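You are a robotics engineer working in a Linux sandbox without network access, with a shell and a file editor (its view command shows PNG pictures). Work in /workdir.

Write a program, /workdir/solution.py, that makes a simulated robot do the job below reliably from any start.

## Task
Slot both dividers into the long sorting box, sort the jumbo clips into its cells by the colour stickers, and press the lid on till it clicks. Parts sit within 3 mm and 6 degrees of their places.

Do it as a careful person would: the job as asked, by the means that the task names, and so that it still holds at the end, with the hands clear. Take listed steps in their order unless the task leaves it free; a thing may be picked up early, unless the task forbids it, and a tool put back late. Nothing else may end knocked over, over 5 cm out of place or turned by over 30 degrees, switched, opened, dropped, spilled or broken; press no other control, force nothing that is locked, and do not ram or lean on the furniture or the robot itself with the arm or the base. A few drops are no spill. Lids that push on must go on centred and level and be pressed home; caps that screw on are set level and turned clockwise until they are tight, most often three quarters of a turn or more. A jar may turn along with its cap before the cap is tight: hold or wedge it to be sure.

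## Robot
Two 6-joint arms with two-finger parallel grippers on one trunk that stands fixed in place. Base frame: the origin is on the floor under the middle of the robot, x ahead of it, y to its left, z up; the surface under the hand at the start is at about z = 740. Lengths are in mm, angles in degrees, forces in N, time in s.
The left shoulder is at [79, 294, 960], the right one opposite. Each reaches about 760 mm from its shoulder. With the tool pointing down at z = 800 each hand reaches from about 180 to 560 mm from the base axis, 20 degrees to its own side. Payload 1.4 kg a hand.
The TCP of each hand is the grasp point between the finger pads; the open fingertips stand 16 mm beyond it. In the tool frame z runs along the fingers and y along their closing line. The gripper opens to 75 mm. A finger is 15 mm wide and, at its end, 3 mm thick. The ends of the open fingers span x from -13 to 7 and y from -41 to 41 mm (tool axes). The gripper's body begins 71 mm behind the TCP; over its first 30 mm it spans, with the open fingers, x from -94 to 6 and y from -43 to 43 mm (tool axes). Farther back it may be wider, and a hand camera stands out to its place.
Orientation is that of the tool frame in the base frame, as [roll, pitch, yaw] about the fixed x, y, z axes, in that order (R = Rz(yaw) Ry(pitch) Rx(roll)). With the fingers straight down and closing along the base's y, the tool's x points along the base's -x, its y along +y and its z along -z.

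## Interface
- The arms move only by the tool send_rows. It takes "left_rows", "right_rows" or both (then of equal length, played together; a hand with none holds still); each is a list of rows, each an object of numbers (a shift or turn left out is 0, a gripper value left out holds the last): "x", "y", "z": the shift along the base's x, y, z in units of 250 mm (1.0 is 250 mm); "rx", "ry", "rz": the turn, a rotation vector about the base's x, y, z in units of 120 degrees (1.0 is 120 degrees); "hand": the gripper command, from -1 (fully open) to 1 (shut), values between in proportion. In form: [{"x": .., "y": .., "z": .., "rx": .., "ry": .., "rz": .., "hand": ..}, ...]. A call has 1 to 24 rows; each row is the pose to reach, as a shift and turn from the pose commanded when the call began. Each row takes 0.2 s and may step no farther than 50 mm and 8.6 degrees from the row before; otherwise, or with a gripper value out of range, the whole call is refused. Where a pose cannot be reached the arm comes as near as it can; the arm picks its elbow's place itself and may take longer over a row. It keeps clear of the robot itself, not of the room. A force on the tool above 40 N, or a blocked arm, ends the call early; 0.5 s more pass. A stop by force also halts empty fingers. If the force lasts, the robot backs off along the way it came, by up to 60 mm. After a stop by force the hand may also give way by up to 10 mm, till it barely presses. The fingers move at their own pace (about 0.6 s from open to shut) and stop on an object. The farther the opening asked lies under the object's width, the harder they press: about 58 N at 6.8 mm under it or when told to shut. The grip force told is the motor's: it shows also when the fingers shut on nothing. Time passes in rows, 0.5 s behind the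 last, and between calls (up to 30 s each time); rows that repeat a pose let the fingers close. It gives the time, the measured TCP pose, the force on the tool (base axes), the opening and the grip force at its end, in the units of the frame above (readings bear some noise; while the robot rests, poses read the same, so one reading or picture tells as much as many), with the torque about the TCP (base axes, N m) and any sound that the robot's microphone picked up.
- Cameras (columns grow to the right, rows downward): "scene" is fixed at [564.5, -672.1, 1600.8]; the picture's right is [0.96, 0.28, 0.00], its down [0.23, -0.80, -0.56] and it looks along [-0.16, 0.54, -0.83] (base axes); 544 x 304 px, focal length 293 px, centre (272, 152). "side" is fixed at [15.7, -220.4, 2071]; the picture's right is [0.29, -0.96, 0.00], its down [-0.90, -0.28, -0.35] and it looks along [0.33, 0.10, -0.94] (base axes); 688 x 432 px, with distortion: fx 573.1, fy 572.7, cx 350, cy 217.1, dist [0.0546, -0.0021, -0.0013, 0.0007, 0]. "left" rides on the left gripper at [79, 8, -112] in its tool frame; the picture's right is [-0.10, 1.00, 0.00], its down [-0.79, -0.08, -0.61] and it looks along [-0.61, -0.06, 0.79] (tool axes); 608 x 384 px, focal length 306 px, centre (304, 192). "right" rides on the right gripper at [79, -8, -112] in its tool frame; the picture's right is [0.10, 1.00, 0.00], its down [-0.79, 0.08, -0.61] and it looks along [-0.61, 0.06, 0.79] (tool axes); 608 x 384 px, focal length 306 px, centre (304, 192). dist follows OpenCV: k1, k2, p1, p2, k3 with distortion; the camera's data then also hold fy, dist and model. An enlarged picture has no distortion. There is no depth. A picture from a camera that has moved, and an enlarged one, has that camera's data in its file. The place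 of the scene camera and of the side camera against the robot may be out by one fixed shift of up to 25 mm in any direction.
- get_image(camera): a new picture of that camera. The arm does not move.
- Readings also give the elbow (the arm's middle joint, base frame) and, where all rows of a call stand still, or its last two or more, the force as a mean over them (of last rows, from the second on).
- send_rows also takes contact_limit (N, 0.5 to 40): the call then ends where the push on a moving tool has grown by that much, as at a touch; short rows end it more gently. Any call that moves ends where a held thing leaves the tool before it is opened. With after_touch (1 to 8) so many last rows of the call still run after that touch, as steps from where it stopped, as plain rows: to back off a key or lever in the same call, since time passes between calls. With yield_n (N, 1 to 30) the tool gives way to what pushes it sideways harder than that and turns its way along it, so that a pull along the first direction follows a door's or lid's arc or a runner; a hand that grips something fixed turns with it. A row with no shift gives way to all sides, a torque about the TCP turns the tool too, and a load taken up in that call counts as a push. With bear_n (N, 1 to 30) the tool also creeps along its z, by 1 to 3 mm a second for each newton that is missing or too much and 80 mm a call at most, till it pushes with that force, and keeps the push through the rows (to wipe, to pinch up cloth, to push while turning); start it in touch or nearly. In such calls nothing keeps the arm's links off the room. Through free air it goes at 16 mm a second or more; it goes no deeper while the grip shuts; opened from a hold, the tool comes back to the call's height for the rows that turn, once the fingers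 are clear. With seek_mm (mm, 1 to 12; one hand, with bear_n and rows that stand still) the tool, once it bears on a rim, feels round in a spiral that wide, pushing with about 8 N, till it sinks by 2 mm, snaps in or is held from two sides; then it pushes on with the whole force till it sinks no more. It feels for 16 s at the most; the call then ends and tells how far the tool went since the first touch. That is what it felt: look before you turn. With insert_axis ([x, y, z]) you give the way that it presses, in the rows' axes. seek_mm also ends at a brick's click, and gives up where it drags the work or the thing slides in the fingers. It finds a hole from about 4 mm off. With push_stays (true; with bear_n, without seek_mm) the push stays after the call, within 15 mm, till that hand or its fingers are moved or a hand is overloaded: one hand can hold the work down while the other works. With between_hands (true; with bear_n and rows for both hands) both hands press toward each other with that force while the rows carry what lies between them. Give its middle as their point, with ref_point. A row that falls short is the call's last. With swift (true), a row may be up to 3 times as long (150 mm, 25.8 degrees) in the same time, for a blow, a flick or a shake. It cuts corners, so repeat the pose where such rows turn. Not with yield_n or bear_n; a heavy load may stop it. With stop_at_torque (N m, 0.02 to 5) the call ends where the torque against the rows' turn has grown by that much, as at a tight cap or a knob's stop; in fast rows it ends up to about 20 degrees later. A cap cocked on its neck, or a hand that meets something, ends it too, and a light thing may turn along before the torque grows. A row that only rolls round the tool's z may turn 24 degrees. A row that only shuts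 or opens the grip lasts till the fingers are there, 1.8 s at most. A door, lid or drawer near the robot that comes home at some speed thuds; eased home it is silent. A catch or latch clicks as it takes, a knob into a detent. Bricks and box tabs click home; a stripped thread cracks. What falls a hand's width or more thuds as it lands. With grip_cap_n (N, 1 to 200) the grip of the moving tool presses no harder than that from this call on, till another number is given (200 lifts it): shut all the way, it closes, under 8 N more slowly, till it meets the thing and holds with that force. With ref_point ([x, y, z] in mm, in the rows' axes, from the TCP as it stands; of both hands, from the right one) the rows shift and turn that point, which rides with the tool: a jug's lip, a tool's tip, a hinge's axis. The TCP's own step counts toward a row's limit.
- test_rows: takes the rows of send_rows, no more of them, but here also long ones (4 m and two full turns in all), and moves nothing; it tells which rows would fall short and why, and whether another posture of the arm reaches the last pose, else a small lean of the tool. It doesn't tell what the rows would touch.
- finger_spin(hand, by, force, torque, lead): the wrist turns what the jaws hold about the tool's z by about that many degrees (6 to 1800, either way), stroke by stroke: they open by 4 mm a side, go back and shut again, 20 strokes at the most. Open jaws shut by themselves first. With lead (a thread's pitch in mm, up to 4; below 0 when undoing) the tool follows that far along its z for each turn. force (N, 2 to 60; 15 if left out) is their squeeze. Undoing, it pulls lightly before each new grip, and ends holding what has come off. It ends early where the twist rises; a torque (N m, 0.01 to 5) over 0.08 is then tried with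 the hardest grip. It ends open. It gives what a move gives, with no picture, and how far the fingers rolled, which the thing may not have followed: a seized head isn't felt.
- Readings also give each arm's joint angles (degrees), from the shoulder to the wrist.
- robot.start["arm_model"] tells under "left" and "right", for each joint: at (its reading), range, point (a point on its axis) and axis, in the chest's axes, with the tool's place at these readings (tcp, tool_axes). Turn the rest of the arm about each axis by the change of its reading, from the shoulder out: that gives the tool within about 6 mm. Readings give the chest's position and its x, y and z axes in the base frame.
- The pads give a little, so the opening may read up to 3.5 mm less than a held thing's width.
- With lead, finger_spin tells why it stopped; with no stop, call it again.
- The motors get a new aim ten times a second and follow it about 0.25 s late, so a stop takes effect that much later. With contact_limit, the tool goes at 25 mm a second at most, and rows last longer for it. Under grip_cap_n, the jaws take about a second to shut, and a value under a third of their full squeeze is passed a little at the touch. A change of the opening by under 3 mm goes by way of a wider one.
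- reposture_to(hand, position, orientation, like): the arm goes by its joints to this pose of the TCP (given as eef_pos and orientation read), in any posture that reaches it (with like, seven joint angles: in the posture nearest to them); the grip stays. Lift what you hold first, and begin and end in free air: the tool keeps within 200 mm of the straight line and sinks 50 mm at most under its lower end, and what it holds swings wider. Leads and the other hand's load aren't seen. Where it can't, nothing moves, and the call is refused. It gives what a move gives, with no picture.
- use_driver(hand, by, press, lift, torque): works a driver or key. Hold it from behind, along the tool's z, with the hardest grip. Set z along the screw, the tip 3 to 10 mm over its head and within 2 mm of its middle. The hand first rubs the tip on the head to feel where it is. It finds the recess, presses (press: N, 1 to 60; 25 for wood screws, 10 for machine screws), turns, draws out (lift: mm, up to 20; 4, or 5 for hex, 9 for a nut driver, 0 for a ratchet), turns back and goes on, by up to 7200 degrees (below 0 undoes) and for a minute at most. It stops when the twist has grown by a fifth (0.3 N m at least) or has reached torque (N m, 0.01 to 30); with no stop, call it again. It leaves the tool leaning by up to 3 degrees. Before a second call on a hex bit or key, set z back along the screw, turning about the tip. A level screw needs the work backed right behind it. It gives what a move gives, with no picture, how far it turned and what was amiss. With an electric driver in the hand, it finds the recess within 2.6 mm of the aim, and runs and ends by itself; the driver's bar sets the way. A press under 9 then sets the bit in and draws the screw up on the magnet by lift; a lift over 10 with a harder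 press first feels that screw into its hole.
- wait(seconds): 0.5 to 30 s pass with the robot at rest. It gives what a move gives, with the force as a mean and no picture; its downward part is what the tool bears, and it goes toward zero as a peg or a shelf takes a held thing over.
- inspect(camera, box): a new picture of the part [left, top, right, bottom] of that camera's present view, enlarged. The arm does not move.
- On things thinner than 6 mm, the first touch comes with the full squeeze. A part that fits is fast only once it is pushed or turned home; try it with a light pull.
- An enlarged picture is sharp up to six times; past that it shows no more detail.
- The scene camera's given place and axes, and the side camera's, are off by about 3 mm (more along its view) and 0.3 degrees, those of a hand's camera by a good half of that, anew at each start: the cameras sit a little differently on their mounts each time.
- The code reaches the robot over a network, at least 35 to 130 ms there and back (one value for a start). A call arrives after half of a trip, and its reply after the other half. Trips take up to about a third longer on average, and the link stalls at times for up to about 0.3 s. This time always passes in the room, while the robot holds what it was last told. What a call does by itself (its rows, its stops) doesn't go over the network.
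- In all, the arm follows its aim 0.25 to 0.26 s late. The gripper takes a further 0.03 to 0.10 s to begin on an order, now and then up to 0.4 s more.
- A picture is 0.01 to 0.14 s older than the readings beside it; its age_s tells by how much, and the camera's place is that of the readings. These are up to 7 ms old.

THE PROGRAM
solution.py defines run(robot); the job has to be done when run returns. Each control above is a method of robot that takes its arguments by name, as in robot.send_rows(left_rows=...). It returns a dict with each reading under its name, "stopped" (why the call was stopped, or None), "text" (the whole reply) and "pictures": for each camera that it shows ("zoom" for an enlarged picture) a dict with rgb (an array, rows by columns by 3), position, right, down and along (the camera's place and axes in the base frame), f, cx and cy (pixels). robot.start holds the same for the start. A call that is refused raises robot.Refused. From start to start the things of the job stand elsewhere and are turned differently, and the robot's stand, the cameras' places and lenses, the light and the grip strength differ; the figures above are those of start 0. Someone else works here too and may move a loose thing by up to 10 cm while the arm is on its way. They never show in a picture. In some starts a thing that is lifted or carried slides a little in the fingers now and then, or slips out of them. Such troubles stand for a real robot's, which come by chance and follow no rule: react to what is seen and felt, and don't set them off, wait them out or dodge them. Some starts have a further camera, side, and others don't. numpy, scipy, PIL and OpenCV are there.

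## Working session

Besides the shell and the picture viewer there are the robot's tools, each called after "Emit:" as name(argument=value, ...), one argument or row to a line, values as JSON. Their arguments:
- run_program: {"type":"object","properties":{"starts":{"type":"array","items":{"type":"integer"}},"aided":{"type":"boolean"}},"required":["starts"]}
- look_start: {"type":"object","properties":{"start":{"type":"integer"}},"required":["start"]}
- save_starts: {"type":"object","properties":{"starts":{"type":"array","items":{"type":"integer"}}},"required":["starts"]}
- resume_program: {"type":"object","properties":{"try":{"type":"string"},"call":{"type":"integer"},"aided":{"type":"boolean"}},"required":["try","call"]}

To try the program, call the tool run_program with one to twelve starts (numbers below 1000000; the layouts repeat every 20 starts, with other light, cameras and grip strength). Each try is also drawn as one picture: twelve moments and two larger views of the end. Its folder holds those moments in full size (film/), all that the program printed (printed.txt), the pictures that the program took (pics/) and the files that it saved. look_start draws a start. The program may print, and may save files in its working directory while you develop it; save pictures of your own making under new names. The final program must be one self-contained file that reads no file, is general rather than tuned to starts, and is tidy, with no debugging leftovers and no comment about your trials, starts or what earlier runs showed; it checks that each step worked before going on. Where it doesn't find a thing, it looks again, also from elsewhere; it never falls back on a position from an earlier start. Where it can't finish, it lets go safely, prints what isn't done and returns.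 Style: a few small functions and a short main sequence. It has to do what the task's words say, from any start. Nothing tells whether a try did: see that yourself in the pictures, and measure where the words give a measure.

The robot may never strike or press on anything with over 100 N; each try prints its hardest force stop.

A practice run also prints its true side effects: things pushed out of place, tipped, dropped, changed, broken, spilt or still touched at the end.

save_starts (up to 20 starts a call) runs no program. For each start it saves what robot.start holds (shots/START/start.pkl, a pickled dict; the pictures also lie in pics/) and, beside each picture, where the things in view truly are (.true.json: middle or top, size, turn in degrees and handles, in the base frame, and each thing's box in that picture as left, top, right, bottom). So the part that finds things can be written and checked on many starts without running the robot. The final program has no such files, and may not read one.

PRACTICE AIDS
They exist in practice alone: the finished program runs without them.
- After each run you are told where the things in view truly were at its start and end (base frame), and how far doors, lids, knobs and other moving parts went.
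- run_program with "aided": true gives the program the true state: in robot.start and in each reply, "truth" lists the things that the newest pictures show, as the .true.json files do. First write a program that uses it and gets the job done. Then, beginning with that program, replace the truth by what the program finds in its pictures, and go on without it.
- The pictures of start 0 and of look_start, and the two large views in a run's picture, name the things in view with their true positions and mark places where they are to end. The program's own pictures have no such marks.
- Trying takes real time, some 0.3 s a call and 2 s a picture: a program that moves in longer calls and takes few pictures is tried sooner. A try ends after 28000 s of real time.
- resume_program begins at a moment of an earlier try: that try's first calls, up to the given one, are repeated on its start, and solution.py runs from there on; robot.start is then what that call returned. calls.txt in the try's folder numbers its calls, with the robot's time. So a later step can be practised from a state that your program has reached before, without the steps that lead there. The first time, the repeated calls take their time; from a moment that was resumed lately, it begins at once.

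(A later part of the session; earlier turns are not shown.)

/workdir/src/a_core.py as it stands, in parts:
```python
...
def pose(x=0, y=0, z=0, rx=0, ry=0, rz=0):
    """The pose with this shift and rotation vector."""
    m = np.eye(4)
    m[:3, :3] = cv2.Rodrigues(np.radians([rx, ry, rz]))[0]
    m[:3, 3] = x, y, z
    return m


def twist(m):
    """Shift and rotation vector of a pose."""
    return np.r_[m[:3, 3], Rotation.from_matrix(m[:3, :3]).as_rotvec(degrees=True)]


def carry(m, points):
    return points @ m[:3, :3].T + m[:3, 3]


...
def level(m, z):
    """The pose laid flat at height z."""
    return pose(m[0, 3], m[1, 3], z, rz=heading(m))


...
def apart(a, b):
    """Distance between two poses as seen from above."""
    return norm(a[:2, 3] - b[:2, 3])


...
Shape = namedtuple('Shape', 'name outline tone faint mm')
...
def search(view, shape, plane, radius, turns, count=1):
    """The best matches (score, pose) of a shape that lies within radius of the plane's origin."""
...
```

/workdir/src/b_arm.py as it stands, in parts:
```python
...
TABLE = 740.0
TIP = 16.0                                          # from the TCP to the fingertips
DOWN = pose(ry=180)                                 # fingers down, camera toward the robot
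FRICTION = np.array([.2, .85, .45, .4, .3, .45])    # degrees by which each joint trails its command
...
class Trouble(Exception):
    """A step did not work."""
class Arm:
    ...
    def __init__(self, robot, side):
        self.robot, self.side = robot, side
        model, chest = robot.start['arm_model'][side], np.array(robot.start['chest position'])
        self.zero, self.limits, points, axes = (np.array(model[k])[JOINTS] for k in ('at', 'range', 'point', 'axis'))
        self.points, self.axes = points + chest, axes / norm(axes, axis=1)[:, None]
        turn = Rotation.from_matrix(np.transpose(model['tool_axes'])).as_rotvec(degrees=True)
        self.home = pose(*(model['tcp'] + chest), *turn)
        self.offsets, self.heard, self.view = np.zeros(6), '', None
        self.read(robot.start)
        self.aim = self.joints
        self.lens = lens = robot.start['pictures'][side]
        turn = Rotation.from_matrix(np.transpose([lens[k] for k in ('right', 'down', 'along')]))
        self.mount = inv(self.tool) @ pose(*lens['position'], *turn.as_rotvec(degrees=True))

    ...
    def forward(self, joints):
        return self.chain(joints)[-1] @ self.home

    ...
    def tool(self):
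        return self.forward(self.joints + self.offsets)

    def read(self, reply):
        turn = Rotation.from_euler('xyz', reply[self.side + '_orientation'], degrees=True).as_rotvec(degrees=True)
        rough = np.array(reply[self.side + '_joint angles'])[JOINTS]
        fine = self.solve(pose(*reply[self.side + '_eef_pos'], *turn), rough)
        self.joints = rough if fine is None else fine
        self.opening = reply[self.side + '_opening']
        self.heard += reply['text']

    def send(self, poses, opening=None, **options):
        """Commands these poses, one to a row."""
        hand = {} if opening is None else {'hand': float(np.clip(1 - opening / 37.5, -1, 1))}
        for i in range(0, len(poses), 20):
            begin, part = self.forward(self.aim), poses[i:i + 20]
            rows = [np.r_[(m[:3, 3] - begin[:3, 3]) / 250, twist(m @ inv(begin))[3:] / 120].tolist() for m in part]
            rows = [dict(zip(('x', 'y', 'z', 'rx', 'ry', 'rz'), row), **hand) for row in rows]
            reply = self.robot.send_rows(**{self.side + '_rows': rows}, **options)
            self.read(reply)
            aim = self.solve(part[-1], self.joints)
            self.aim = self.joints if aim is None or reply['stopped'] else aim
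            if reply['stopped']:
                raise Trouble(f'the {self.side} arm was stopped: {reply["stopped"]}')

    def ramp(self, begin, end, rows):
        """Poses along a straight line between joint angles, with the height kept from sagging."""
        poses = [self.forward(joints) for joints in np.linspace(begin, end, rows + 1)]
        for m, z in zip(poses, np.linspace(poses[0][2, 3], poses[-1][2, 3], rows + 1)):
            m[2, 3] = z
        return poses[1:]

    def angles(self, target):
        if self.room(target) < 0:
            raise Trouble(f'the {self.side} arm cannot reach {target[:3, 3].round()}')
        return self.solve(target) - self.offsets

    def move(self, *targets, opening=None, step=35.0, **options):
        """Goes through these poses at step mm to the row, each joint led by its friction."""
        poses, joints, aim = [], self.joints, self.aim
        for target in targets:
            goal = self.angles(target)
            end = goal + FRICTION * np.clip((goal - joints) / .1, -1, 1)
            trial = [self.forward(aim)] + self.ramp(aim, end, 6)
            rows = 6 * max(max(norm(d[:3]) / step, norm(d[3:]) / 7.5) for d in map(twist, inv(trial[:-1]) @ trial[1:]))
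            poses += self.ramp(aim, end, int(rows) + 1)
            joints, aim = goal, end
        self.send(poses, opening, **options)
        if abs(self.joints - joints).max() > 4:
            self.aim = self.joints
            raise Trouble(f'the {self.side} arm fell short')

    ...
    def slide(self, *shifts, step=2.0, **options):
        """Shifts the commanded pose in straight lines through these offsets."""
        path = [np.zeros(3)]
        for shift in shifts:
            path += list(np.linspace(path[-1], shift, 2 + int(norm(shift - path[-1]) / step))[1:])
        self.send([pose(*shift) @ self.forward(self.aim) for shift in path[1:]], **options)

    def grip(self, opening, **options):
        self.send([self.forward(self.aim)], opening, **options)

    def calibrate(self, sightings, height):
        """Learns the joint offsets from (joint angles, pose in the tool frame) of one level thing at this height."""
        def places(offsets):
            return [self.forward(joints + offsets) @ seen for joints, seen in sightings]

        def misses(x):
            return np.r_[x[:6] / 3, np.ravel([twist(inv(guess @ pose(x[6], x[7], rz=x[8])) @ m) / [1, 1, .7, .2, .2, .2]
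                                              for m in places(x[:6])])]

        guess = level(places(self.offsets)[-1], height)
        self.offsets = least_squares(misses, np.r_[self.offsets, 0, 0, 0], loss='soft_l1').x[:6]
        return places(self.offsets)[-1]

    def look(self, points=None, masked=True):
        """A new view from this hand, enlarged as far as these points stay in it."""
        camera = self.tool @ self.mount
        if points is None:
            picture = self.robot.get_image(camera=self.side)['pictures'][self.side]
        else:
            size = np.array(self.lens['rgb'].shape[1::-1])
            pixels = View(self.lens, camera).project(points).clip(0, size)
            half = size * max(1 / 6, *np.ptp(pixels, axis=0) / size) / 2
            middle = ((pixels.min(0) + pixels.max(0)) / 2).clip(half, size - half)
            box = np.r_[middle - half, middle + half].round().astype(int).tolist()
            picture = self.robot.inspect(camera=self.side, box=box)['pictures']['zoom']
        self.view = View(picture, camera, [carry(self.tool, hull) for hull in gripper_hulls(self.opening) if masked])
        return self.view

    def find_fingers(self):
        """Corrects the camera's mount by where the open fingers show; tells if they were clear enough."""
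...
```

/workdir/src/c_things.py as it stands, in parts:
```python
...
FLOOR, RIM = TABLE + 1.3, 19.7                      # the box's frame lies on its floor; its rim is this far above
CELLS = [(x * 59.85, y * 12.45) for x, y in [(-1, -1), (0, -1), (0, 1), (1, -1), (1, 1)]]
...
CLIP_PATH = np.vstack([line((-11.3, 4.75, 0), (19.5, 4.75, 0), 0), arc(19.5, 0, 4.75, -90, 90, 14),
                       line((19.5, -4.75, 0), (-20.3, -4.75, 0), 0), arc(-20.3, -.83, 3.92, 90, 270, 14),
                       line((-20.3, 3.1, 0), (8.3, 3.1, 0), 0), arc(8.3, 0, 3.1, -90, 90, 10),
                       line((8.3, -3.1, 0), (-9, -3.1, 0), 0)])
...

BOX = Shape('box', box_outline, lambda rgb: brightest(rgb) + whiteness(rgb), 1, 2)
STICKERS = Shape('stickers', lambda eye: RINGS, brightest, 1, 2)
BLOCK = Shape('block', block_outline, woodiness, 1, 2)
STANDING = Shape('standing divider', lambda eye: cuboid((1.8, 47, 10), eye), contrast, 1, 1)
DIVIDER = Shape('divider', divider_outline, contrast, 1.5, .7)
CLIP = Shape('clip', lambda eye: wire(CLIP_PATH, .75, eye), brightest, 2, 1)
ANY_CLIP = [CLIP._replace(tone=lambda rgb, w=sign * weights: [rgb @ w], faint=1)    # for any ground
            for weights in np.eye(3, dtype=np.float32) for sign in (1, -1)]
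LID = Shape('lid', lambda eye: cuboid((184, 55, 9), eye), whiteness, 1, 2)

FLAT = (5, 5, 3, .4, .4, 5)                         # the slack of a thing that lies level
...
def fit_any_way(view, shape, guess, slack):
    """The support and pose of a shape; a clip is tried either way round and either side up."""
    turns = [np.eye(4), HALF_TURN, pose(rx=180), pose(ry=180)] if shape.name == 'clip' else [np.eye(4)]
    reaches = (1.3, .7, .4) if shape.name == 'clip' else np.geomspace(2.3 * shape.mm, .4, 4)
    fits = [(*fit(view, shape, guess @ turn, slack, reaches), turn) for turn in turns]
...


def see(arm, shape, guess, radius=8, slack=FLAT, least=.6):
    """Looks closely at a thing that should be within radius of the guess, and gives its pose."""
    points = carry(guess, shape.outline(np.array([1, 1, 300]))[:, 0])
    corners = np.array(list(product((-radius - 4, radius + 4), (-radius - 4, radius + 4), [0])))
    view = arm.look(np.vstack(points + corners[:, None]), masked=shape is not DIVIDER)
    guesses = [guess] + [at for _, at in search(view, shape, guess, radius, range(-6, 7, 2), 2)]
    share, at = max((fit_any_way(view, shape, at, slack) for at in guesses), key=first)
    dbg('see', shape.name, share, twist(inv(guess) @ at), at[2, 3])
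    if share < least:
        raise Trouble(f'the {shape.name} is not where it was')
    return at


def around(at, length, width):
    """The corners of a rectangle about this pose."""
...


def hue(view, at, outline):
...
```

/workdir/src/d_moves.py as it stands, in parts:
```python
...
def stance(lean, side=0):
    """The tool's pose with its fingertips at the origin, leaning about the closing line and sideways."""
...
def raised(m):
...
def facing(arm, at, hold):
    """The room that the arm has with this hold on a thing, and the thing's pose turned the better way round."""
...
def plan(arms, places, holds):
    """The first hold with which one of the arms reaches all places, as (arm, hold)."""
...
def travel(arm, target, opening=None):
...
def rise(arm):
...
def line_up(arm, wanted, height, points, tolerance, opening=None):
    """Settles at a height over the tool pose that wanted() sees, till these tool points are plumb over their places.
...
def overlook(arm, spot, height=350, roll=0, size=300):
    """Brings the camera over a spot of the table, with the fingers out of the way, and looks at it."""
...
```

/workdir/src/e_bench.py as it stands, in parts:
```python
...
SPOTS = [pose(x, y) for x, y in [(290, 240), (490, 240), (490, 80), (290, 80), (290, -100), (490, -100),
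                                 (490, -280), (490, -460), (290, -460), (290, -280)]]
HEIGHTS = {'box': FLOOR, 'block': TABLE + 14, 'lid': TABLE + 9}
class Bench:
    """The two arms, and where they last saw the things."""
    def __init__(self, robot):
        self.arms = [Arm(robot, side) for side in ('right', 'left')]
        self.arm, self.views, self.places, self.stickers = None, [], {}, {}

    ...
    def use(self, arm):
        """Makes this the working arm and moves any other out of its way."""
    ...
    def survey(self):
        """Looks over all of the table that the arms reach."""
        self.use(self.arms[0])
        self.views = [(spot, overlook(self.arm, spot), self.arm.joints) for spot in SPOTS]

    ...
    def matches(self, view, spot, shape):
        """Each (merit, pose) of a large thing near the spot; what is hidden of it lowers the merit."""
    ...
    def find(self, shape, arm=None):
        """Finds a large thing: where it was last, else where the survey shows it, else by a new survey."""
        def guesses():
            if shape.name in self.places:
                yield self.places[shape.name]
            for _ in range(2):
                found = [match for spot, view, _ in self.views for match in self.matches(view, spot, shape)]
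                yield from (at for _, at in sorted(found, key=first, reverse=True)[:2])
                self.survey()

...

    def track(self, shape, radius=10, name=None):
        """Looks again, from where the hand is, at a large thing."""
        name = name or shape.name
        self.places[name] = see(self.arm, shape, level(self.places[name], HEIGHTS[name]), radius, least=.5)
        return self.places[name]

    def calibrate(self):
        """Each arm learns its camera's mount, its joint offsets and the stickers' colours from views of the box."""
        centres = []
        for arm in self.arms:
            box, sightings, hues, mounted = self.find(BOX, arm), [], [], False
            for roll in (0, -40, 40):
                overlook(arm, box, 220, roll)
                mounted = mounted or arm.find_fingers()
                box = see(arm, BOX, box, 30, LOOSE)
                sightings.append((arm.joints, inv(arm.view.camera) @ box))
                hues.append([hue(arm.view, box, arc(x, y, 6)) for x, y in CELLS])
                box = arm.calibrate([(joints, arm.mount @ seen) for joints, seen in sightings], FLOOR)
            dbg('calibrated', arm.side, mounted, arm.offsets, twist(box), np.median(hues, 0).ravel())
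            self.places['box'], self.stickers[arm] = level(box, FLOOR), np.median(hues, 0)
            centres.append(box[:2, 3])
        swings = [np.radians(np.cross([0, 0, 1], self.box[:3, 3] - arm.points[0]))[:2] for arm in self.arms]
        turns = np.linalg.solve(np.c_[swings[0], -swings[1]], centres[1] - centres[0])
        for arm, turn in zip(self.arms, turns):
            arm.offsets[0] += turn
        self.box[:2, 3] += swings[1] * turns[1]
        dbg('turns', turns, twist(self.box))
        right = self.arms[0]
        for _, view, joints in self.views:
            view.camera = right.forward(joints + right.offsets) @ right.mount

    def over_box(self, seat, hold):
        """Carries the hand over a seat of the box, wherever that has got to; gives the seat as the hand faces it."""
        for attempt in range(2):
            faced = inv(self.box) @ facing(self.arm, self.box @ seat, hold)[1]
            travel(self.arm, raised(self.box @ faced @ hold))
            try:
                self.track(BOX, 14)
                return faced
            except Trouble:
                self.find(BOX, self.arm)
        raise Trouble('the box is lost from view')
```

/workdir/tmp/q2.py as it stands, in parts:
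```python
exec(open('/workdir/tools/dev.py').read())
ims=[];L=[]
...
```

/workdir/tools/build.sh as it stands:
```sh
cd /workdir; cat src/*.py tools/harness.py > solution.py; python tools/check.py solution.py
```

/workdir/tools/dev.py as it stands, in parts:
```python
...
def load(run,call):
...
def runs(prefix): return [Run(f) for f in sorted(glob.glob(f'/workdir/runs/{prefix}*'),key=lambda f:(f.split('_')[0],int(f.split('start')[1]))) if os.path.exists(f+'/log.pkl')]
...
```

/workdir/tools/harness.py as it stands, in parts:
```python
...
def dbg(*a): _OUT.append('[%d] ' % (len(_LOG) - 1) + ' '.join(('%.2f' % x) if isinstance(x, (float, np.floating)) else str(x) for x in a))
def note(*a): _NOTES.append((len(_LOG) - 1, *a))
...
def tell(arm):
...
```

View /workdir/tmp/a.png

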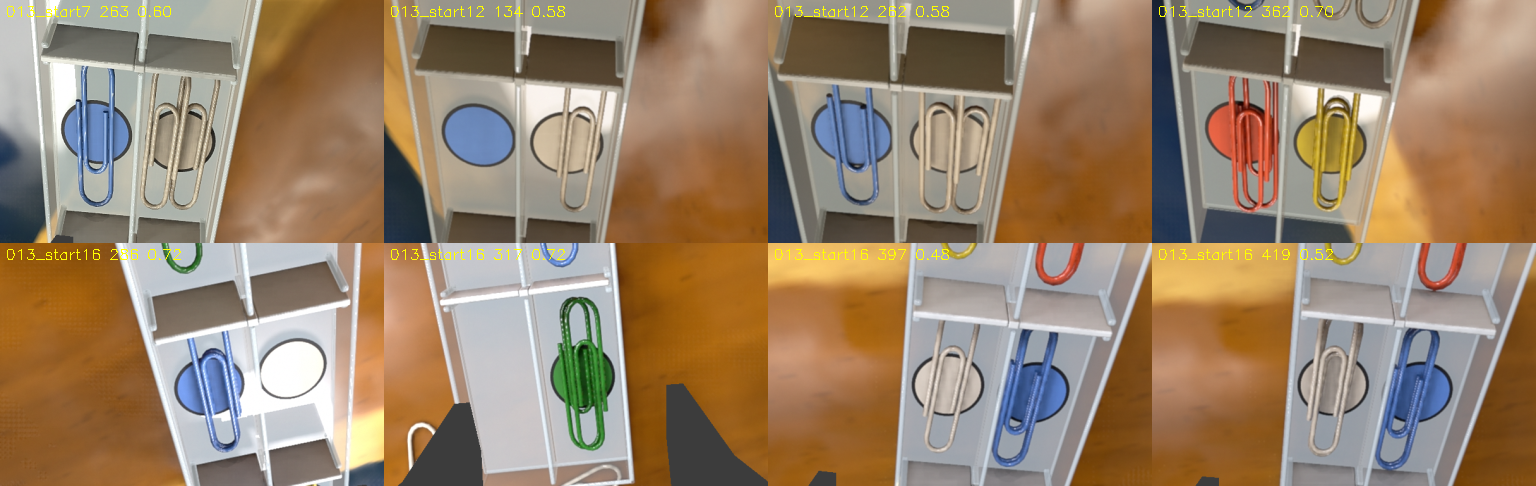

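```bash
cd /workdir && grep -h "see stickers" runs/013_*/dbg.txt | awk '{printf "%s ", $4}'; python - <<'E'
def sub(p,*pairs):
    s=open(p).read()
    for a,b in pairs:
        assert s.count(a)==1,(p,a,s.count(a))
        s=s.replace(a,b)
    open(p,'w').write(s)
open('tools/sub.py','w').write('''def sub(p,*pairs):
    s=open(p).read()
    for a,b in pairs:
        assert s.count(a)==1,(p,a,s.count(a))
        s=s.replace(a,b)
    open(p,'w').write(s)
''')
sub('src/b_arm.py',
("self.offsets, self.heard, self.view = np.zeros(6), '', None","self.offsets, self.sounds, self.view, self.load = np.zeros(6), '', None, None"),
("        self.heard += reply['text']\n","        self.sounds += ''.join(text for text in reply['text'].splitlines() if text.startswith('heard'))\n"),
("""    def send(self, poses""","""    def call(self, control, **arguments):
        try:
            return getattr(self.robot, control)(**arguments)
        except self.robot.Refused as refusal:
            raise Trouble(f'{control} was refused: {refusal}') from refusal

    def send(self, poses"""),
("self.robot.send_rows(**{","self.call('send_rows', **{"),
("self.robot.get_image(camera","self.call('get_image', camera"),
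("self.robot.inspect(camera","self.call('inspect', camera"),
("""            end = goal + FRICTION * np.clip((goal - joints) / .1, -1, 1)
            trial = [self.forward(aim)] + self.ramp(aim, end, 6)
            rows = 6 * max(max(norm(d[:3]) / step, norm(d[3:]) / 7.5) for d in map(twist, inv(trial[:-1]) @ trial[1:]))
            poses += self.ramp(aim, end, int(rows) + 1)
            joints, aim = goal, end
""","""            lead = FRICTION * np.clip((goal - joints) / .1, -1, 1)
            poses += self.paced(aim, joints + lead, 25) + self.paced(joints + lead, goal + lead, step)
            joints, aim = goal, goal + lead
"""),
("""    def angles(self""","""    def paced(self, begin, end, step):
        \"\"\"A ramp with rows of at most step mm and 7.5 degrees.\"\"\"
        trial = [self.forward(begin)] + self.ramp(begin, end, 6)
        rows = 6 * max(max(norm(d[:3]) / step, norm(d[3:]) / 7.5) for d in map(twist, inv(trial[:-1]) @ trial[1:]))
        return self.ramp(begin, end, int(rows) + 1)

    def angles(self"""),
("if abs(self.joints - joints).max() > 4:","if norm(twist(inv(self.tool) @ targets[-1]) * [1, 1, 1, 3, 3, 3]) > 25:"),
("""        self.offsets = least_squares(misses, np.r_[self.offsets, 0, 0, 0], loss='soft_l1').x[:6]
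""","""        result = least_squares(misses, np.r_[self.offsets, 0, 0, 0], loss='soft_l1')
        dbg('residual', abs(result.fun).max())
        if abs(result.fun).max() > 8:
            raise Trouble('the views do not agree')
        self.offsets = result.x[:6]
"""))
sub('src/c_things.py',
("""ANY_CLIP = [CLIP._replace(tone=lambda rgb, w=sign * weights: [rgb @ w], faint=1)    # for any ground
            for weights in np.eye(3, dtype=np.float32) for sign in (1, -1)]
""","""CLIP_LOOKS = [CLIP] + [CLIP._replace(tone=lambda rgb, c=channel, s=sign: [s * rgb[..., c]], faint=1)
                       for channel in (2, 0, 1) for sign in (-1, 1)]    # for grounds other than the dark mat
"""),
("""def see(arm, shape""","""def match(view, shape, guess, radius, slack=FLAT, turn=6):
    \"\"\"The support and pose of the best fit near the guess.\"\"\"
    fits = []
    for look in CLIP_LOOKS if shape is CLIP else [shape]:
        guesses = [guess] + [at for _, at in search(view, look, guess, radius, range(-turn, turn + 1, 2), 2)]
        fits += [fit_any_way(view, look, at, slack) for at in guesses]
        if max(fits, key=first)[0] > .78:
            break
    return max(fits, key=first)


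def see(arm, shape"""),
("""    guesses = [guess] + [at for _, at in search(view, shape, guess, radius, range(-6, 7, 2), 2)]
    share, at = max((fit_any_way(view, shape, at, slack) for at in guesses), key=first)
""","""    share, at = match(view, shape, guess, radius, slack)
"""))
sub('src/e_bench.py',
("self.arm, self.views, self.places, self.stickers = None, [], {}, {}","self.arm, self.views, self.places, self.stickers, self.sorted = None, [], {}, {}, []"),
("found = [match for spot, view, _ in self.views for match in self.matches(view, spot, shape)]","found = [one for spot, view, _ in self.views for one in self.matches(view, spot, shape)]"),
("""        for arm, turn in zip(self.arms, turns):""","""        if abs(turns).max() > 5:
            raise Trouble('the arms do not agree on where the box is')
        for arm, turn in zip(self.arms, turns):"""),
("""        right = self.arms[0]
        for _, view, joints in self.views:
            view.camera = right.forward(joints + right.offsets) @ right.mount
""",""),
("[(spot, overlook(self.arm, spot), self.arm.joints) for spot in SPOTS]","[(spot, overlook(self.arm, spot)) for spot in SPOTS]"),
("for spot, view, _ in self.views for one","for spot, view in self.views for one"),
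("""    def track(self, shape, radius=10, name=None):
        \"\"\"Looks again, from where the hand is, at a large thing.\"\"\"
        name = name or shape.name
""","""    def track(self, shape, radius=10):
        \"\"\"Looks again, from where the hand is, at a large thing.\"\"\"
        name = shape.name
"""),
("def over_box(self, seat, hold):","def over_box(self, seat, hold, shape=BOX):"),
("self.track(BOX, 14)","self.track(shape, 14)"))
sub('src/c_things.py',("Shape('stickers',","Shape('box',"))
E
cat > src/f_steps.py <<'E'


# ---------------------------------------------------------------- taking and letting go


def holds(arm):
    return arm.load is not None and -2.8 < arm.opening - arm.load[1] < 1.5


def check_hold(arm):
    if not holds(arm):
        raise Trouble(f'the {arm.side} hand has no hold')


def lower(arm, drop, step=3):
    """Lowers the hand; gives how far short it has stopped."""
    goal = arm.tool[2, 3] - drop
    arm.slide((0, 0, -drop), step=step)
    return arm.tool[2, 3] - goal


def take(arm, width, force):
    """Grips the thing of this width that is between the fingers, and lifts it."""
    arm.load = arm.tool, width
    arm.grip(width - 4.5, grip_cap_n=force)
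    dbg('took', arm.opening, arm.robot.last[arm.side + '_grasp_force'])
    check_hold(arm)
    rise(arm)
    check_hold(arm)


def release(arm, by):
    arm.grip(arm.load[1] + by)
    arm.load = None
    rise(arm)


def let_go(arm):
    """Frees the hand; what it still holds is put down where it was taken."""
    with suppress(Trouble):
        if holds(arm):
            travel(arm, pose(z=10) @ arm.load[0])
            lower(arm, line_up(arm, lambda: arm.load[0], 10, [(0, 0, TIP)], 1.5))
        if arm.load:
            release(arm, 6)
    with suppress(Trouble):
        rise(arm)


def persist(bench, step, *arguments, between=rise, tries=3):
    """Tries a step till it works."""
    for _ in range(tries - 1):
        try:
            return step(bench, *arguments)
        except Trouble as trouble:
            dbg('TROUBLE', step.__name__, trouble)
            between(bench.arm)
    return step(bench, *arguments)


# ---------------------------------------------------------------- dividers

SLOTS = [pose(x, z=18) for x in (-29.95, 29.95)]    # the tops of the seated dividers, in the box's frame
DIVIDER_HOLDS = [pose(z=-7) @ stance(lean) for lean in (0, 10, -10, 20, 30)]
DIVIDER_FEET = np.array([(0, -23.5, -18), (0, 23.5, -18)])


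def pick_divider(bench, slot):
    """Takes a divider out of the block by its ends; gives the hold."""
    block = bench.find(BLOCK)
    arm, hold = plan(bench.arms, [block @ pose(-25), block @ pose(25), bench.box @ slot], DIVIDER_HOLDS)
    bench.use(arm)
    bench.places['block'] = block = facing(arm, block, hold)[1]
    travel(arm, pose(z=12) @ raised(block @ hold), 66)
    block = bench.track(BLOCK)
    share, divider = max((fit_any_way(arm.view, STANDING, block @ pose(x, z=10), (1, 2, 1, 1, 3, 1))
                          for x in (-25, 25)), key=first)
    dbg('standing', share)
    if share < .62:
        raise Trouble('no divider stands in the block')

    def wanted():
        nonlocal divider
        divider = see(arm, STANDING, level(divider, TABLE + 24), 5, (3, 3, 2, .5, 2, 2))
        return level(divider, divider[2, 3]) @ hold

    lower(arm, line_up(arm, wanted, 12, [(0, -24, TIP), (0, 24, TIP)], 1.5, 60))
    take(arm, 47, 20)
    return hold


def insert_divider(bench, slot, hold):
    """Lowers the held divider between the ribs, trying again where it lands beside them or on the rim."""
    check_hold(arm := bench.arm)
    slot, held = bench.over_box(slot, hold), inv(hold)
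    for _ in range(4):
        check_hold(arm)
        held = inv(arm.tool) @ see(arm, DIVIDER, arm.tool @ held, 7, (3, 1, 3, 3, 8, 3))
        drop = line_up(arm, lambda: bench.track(BOX, 5) @ slot @ inv(held), 21.5, carry(held, DIVIDER_FEET), .55)
        lower(arm, drop - 11, 1.5)
        seat = bench.track(BOX, 5) @ slot
        feet = carry(inv(seat) @ see(arm, DIVIDER, arm.tool @ held, 4, (2, .2, .2, .3, 8, 1), .3), DIVIDER_FEET)
        dbg('FEET', (feet - DIVIDER_FEET).ravel())
        if abs(feet[:, 0]).max() < 2 and feet[:, 2].max() < -3.5:
            return release(arm, 7)
        arm.move(pose(z=22) @ arm.tool, step=8)
    raise Trouble('the divider does not go between the ribs')


def seat_divider(bench, slot, hold):
    """Sees that the divider is down in its slot, and pushes it there if it is not."""
    arm, slot = bench.arm, bench.over_box(slot, hold)
    seat = bench.box @ slot
    view = arm.look(around(seat @ pose(z=-5), 40, 70))
    share, at = max((fit_any_way(view, DIVIDER, seat @ pose(z=z), (.1, .5, 3, 2, .3, .3)) for z in (0, 4, 8)),
                    key=first)
    proud = (carry(inv(seat) @ at, DIVIDER_FEET) - DIVIDER_FEET)[:, 2].max()
    dbg('SEATED', share, proud, twist(inv(seat) @ at))
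    if share < .5 or proud > 1.8:
        lower(arm, 5 + line_up(arm, lambda: bench.track(BOX) @ slot @ pose(z=7) @ hold, 14, [(0, 0, TIP)], 2, 24))
        rise(arm)
        arm.grip(60)
        raise Trouble('the divider does not sit in its slot')


def slot_divider(bench, slot):
    def fetch(bench):
        hold = pick_divider(bench, slot)
        persist(bench, insert_divider, slot, hold)
        return hold

    persist(bench, seat_divider, slot, persist(bench, fetch, between=let_go, tries=4))


# ---------------------------------------------------------------- clips

CLIPS_TO_A_CELL = 2
Clip = namedtuple('Clip', 'at cell')


def clip_holds(at, sides=(0, -8, 8)):
    """Holds for a clip: with flat fingertips on the table, else with their lowest corner under its middle."""
    if at[2, 3] < TABLE + 5:
        return [pose(z=-3) @ stance(lean, side) for side in sides for lean in (0, 7, -7, 14, 22, 30)]
    return [pose(np.sign(lean) * 4.5, z=-3) @ stance(lean, side) for side in sides for lean in (20, 14, 28, -14, -22)]


def cell_of(bench, arm, view, at):
    """The cell whose sticker is nearest in colour to the clip."""
    return int(norm(bench.stickers[arm] - hue(view, at, CLIP_PATH), axis=1).argmin())


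def find_clips(bench, looks):
    """Surveys the table for what may be clips outside the box."""
    bench.find(BOX)
    bench.survey()
    found = [(score, fit_any_way(view, look, at, (5, 5, 1, 1, 1, 5))[1], view)
             for (spot, view), look in product(bench.views, looks)
             for score, at in search(view, look, level(spot, TABLE + 8), 130, range(0, 180, 5), 14) if score > .55]
    clips = []
    for score, at, view in sorted(found, key=first, reverse=True):
        inside = (abs((inv(bench.box) @ at)[:2, 3]) < (90, 26)).all()
        if not inside and all(apart(at, clip.at) > 25 for clip in clips):
            clips.append(Clip(level(at, TABLE + 8), cell_of(bench, bench.arm, view, at)))
            dbg('hint', score, clips[-1].cell, at[:2, 3])
    return clips[:14]


def mouth(cell):
    """Where a clip is let go, in the box's frame: with the fingertips about level with the rim."""
    return pose(*CELLS[cell], RIM + 4)


def route(bench, clip, freed):
    """An arm and hold for a clip and, if no arm reaches both it and its cell, a freed place to pass it on to."""
    arms = sorted(bench.arms, key=lambda arm: arm is not bench.arm)
    with suppress(Trouble):
        return *plan(arms, [clip.at, bench.box @ mouth(clip.cell)], clip_holds(clip.at)), None
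    for place in sorted(freed, key=lambda place: sum(apart(place, other) for other in freed)):
        with suppress(Trouble):
            plan(arms, [place, bench.box @ mouth(clip.cell)], clip_holds(place, [0]))
            return *plan(arms, [clip.at, place], clip_holds(clip.at, (0, -8, 8, -16, 16))), place
    return None, None, None


def pick_clip(arm, at, hold):
    """Picks a clip up by its sides, feeling along it for a groove of the mat; gives the hold that it took."""
    def wanted():
        nonlocal at
        at = see(arm, CLIP, level(at, at[2, 3]), 7)
        return at @ pose(shift) @ hold

    at = facing(arm, at, hold)[1]
    travel(arm, pose(z=22) @ at @ hold, 30)
    for shift in (0, 7, -7):
        short = lower(arm, line_up(arm, wanted, 11, [(0, 0, TIP)], 1.5, 19))
        dbg('short', short)
        if short < 3 or shift < 0:
            break
        arm.move(pose(z=10) @ arm.tool, step=8)
    take(arm, 11, 15)
    return pose(shift) @ hold


def drop_clip(bench, cell, hold):
    """Lets the held clip go in the mouth of its cell."""
    check_hold(arm := bench.arm)
    seat = bench.over_box(mouth(cell), hold)
    held = inv(arm.tool) @ see(arm, CLIP, arm.tool @ inv(hold), 7, (4, .4, 1, 4, 6, 1), 0)
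    shift = pose(-(hold @ held)[0, 3])
    lower(arm, line_up(arm, lambda: bench.track(BOX) @ seat @ shift @ hold, 6, [(0, 0, TIP)], 1.5))
    check_hold(arm)
    release(arm, 4)


def perched(bench, cell):
    """The clip, if it has not sunk into this cell but lies on the box."""
    bench.arm.grip(50)
    rim = bench.track(BOX) @ pose(*CELLS[cell], RIM)
    share, at = match(bench.arm.look(around(rim, 85, 50)), CLIP, rim, 12, (4, 4, 1.5, 8, 8, 5), 30)
    dbg('perched', share); note('cell', rim, cell)
    return [Clip(at, cell)] if share > .72 and at[2, 3] > FLOOR + 12 else []


def move_clip(bench, clip, freed):
    """Takes a clip to its cell or passes it on; gives what is left to do of it."""
    arm, hold, _ = route(bench, clip, freed)
    bench.use(arm)
    travel(arm, raised(facing(arm, clip.at, hold)[1] @ hold), 50)
    at = see(arm, CLIP, clip.at, 30, (5, 5, 8, 1, 1, 5), .62)
    seen = Clip(level(at, at[2, 3]), cell_of(bench, arm, arm.view, at))
    taker, hold, place = route(bench, seen, freed)
    if taker is not arm:
        return [seen]
    dbg('CLIP', seen.cell, np.sort(norm(bench.stickers[arm] - hue(arm.view, at, CLIP_PATH), axis=1))[:2], arm.side, twist(hold @ DOWN)[3:5], at[:3, 3])
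    hold = pick_clip(arm, seen.at, hold)
    if place is None:
        persist(bench, drop_clip, seen.cell, hold)
        bench.sorted.append(seen.cell)
        freed.append(clip.at)
        return perched(bench, seen.cell)
    goal = pose(*(at - clip.at)[:3, 3]) @ facing(arm, place, hold)[1] @ hold
    travel(arm, pose(z=15) @ goal)
    lower(arm, line_up(arm, lambda: goal, 11, [(0, 0, TIP)], 2))
    release(arm, 6)
    return [Clip(place, seen.cell)]


def move_clips(bench, clips, freed):
    """Works through these clips, first those that the working arm can sort by itself."""
    for _ in range(30):
        routes = [(route(bench, clip, freed), clip) for clip in clips]
        ranked = [((place is not None, arm is not bench.arm, apart(clip.at, bench.box)), clip)
                  for (arm, _, place), clip in routes if arm]
        if not ranked:
            return
        clip = min(ranked, key=first)[1]
        clips = [other for other in clips if other is not clip]
        try:
            clips += move_clip(bench, clip, freed)
        except Trouble as trouble:
            dbg('TROUBLE', trouble)
            let_go(bench.arm)


def sort_clips(bench):
    """Sorts clips till each cell has had its own and a survey shows no more."""
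    freed, looks = [], [CLIP]
    for _ in range(5):
        before = len(bench.sorted)
        move_clips(bench, find_clips(bench, looks), freed)
        missing = sum(max(0, CLIPS_TO_A_CELL - bench.sorted.count(cell)) for cell in range(len(CELLS)))
        if not missing and len(bench.sorted) == before:
            return
        looks = CLIP_LOOKS
    if missing:
        raise Trouble(f'{missing} of the clips could not be found or picked up')


# ---------------------------------------------------------------- lid

LID_HOLDS = [pose(-32, z=-5) @ stance(lean) for lean in (14, 22, 30)]
LID_ENDS = np.array([(-92, 0, -9), (92, 0, -9)])
LID_SLACK = (5, 2, 3, 2, 3, 2)
ON_RIM = pose(z=RIM + 9)                            # the lid with its lower edge level with the box's rim


def lid_is_on(bench, depth):
    """Looks if the lid is centred on the box, with both ends at least this far down over the rim."""
    box = bench.track(STICKERS, 14)
    share, lid = max((match(bench.arm.view, LID, box @ pose(z=RIM + z), 5, (2, 2, 3, 2, 2, 1)) for z in (2, 7)),
                     key=first)
    bench.places['lid'] = lid
    misses = carry(inv(box @ ON_RIM) @ lid, LID_ENDS) - LID_ENDS
    dbg('LID', share, misses.ravel()); tell(bench.arm)
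    return share > .6 and abs(misses[:, :2]).max() < 1.5 and misses[:, 2].max() < -depth


def pick_lid(bench):
    """Takes the lid by its sides, from the box if it lies askew there; gives the hold."""
    lid = bench.places.pop('lid', None)
    if lid is None or apart(lid, bench.box) > 40:
        lid = bench.find(LID)
    arm, hold = plan(bench.arms, [lid, bench.box @ ON_RIM], LID_HOLDS)
    bench.use(arm)

    def wanted():
        nonlocal lid
        lid = see(arm, LID, lid, 10, FLAT, .5)
        return lid @ hold

    lid = facing(arm, lid, hold)[1]
    travel(arm, raised(lid @ hold), 75)
    lower(arm, line_up(arm, wanted, 12, [(0, 0, TIP)], 1.3, 68))
    take(arm, 55, 20)
    return hold


def set_lid(bench, hold):
    """Lowers the held lid over the rim, trying again where it catches."""
    check_hold(arm := bench.arm)
    seat, held = bench.over_box(ON_RIM, hold, STICKERS), inv(hold)
    for _ in range(4):
        check_hold(arm)
        held = inv(arm.tool) @ see(arm, LID, arm.tool @ held, 6, LID_SLACK)
        drop = line_up(arm, lambda: bench.track(STICKERS, 5) @ seat @ inv(held), 6, carry(held, LID_ENDS), .6)
        lower(arm, drop + 5, 1.5)
        if lid_is_on(bench, 1.8):
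            return release(arm, 10)
        arm.move(pose(z=22) @ arm.tool, step=6)
    raise Trouble('the lid does not go over the rim')


def press_lid(bench, hold):
    """Presses on the middle of the lid, harder and harder, till it clicks."""
    arm, tips = bench.arm, pose(32, z=-1) @ hold
    seat = bench.over_box(ON_RIM, tips, STICKERS)
    lower(arm, 24 + line_up(arm, lambda: bench.track(STICKERS) @ seat @ pose(5) @ tips, 10, [(0, 0, TIP)], 3, 36))
    for _ in range(6):
        lower(arm, 7)
        if clicked(bench):
            break
    lower(arm, 4)
    rise(arm)
    travel(arm, raised(bench.box @ seat @ hold), 75)


def clicked(bench):
    return any(sound in arm.sounds for arm in bench.arms for sound in ('snap', 'click'))


def close_lid(bench):
    def put_on(bench):
        hold = pick_lid(bench)
        persist(bench, set_lid, hold)
        if not (lid_is_on(bench, 4.5) or clicked(bench)):
            raise Trouble('the lid lies askew')
        return hold

    def press(bench, hold):
        press_lid(bench, hold)
        if not (clicked(bench) and lid_is_on(bench, 5)):
            raise Trouble('the lid has not clicked home')

    for arm in bench.arms:
        arm.sounds = ''
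    persist(bench, press, persist(bench, put_on, between=let_go, tries=4))


# ---------------------------------------------------------------- the job


def get_ready(bench):
    for arm in bench.arms:
        arm.find_fingers()
    bench.survey()
    persist(bench, Bench.calibrate)


def run(robot):
    bench = Bench(robot)
    steps = [('finding the box', get_ready), ('first divider', slot_divider, SLOTS[0]),
             ('second divider', slot_divider, SLOTS[1]), ('clips', sort_clips), ('lid', close_lid)]
    for done, (_, step, *arguments) in enumerate(steps):
        try:
            step(bench, *arguments)
        except Trouble as trouble:
            let_go(bench.arm)
            print(f'Not done: {", ".join(map(first, steps[done:]))} ({trouble}).')
            break
    else:
        print('The dividers are in, the clips are sorted and the lid has clicked on.')
    with suppress(Trouble):
        bench.use(None)
E
sh tools/build.sh
```

```text
0.69 0.68 0.67 0.67 0.64 0.64 0.63 0.63 0.62 0.65 0.69 0.69 0.73 0.70 0.71 0.71 0.70 0.68 0.69 0.72 0.69 0.73 0.73 0.68 0.68 0.67 0.67 0.61 0.59 0.71 0.67 unused ['_sys']
```

```bash
cd /workdir && sed -i 's/holds(arm)/holding(arm)/' src/f_steps.py && python - <<'E'
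exec(open('tools/sub.py').read())
sub('src/e_bench.py',("""        name = shape.name
        self.places[name] = see(self.arm, shape, level(self.places[name], HEIGHTS[name]), radius, least=.5)""","""        name, least = shape.name, .4 if shape is STICKERS else .5
        self.places[name] = see(self.arm, shape, level(self.places[name], HEIGHTS[name]), radius, FLAT, least)"""))
E
sh tools/build.sh; cat > tools/judge.py <<'E'
"""python tools/judge.py PREFIX: verdict of each run from the truth at its end (aided log) and its troubles."""
exec(open('/workdir/tools/dev.py').read())
import re
def track(r):
    last={}
    for i,(n,k,rep) in enumerate(r.log):
        for t in rep.get('truth') or []: last.setdefault(t['name'],{}).setdefault(i,[]).append(t)
    return last
for r in runs(sys.argv[1]):
    d=open(f'/workdir/runs/{r.name}/dbg.txt').read()
    print('==',r.name,len(r.log),open(f'/workdir/runs/{r.name}/printed.txt').read().strip()[-110:] if 'clicked on' not in open(f'/workdir/runs/{r.name}/printed.txt').read() else 'done')
    prev=''
    for l in d.split('\n'):
        if 'TROUBLE' in l or 'Error' in l: print('   ',re.sub(r'; the commanded.*|stopped in row|the right arm was stopped|the left arm was stopped','',l)[:100],'<-',prev[:75])
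        if 'STOPPED' not in l: prev=l
E
ls runs/014_start9
```

```text
unused ['_sys']
calls.txt
dbg.txt
film
film.png
log.pkl
pics
printed.txt
solution.py
```

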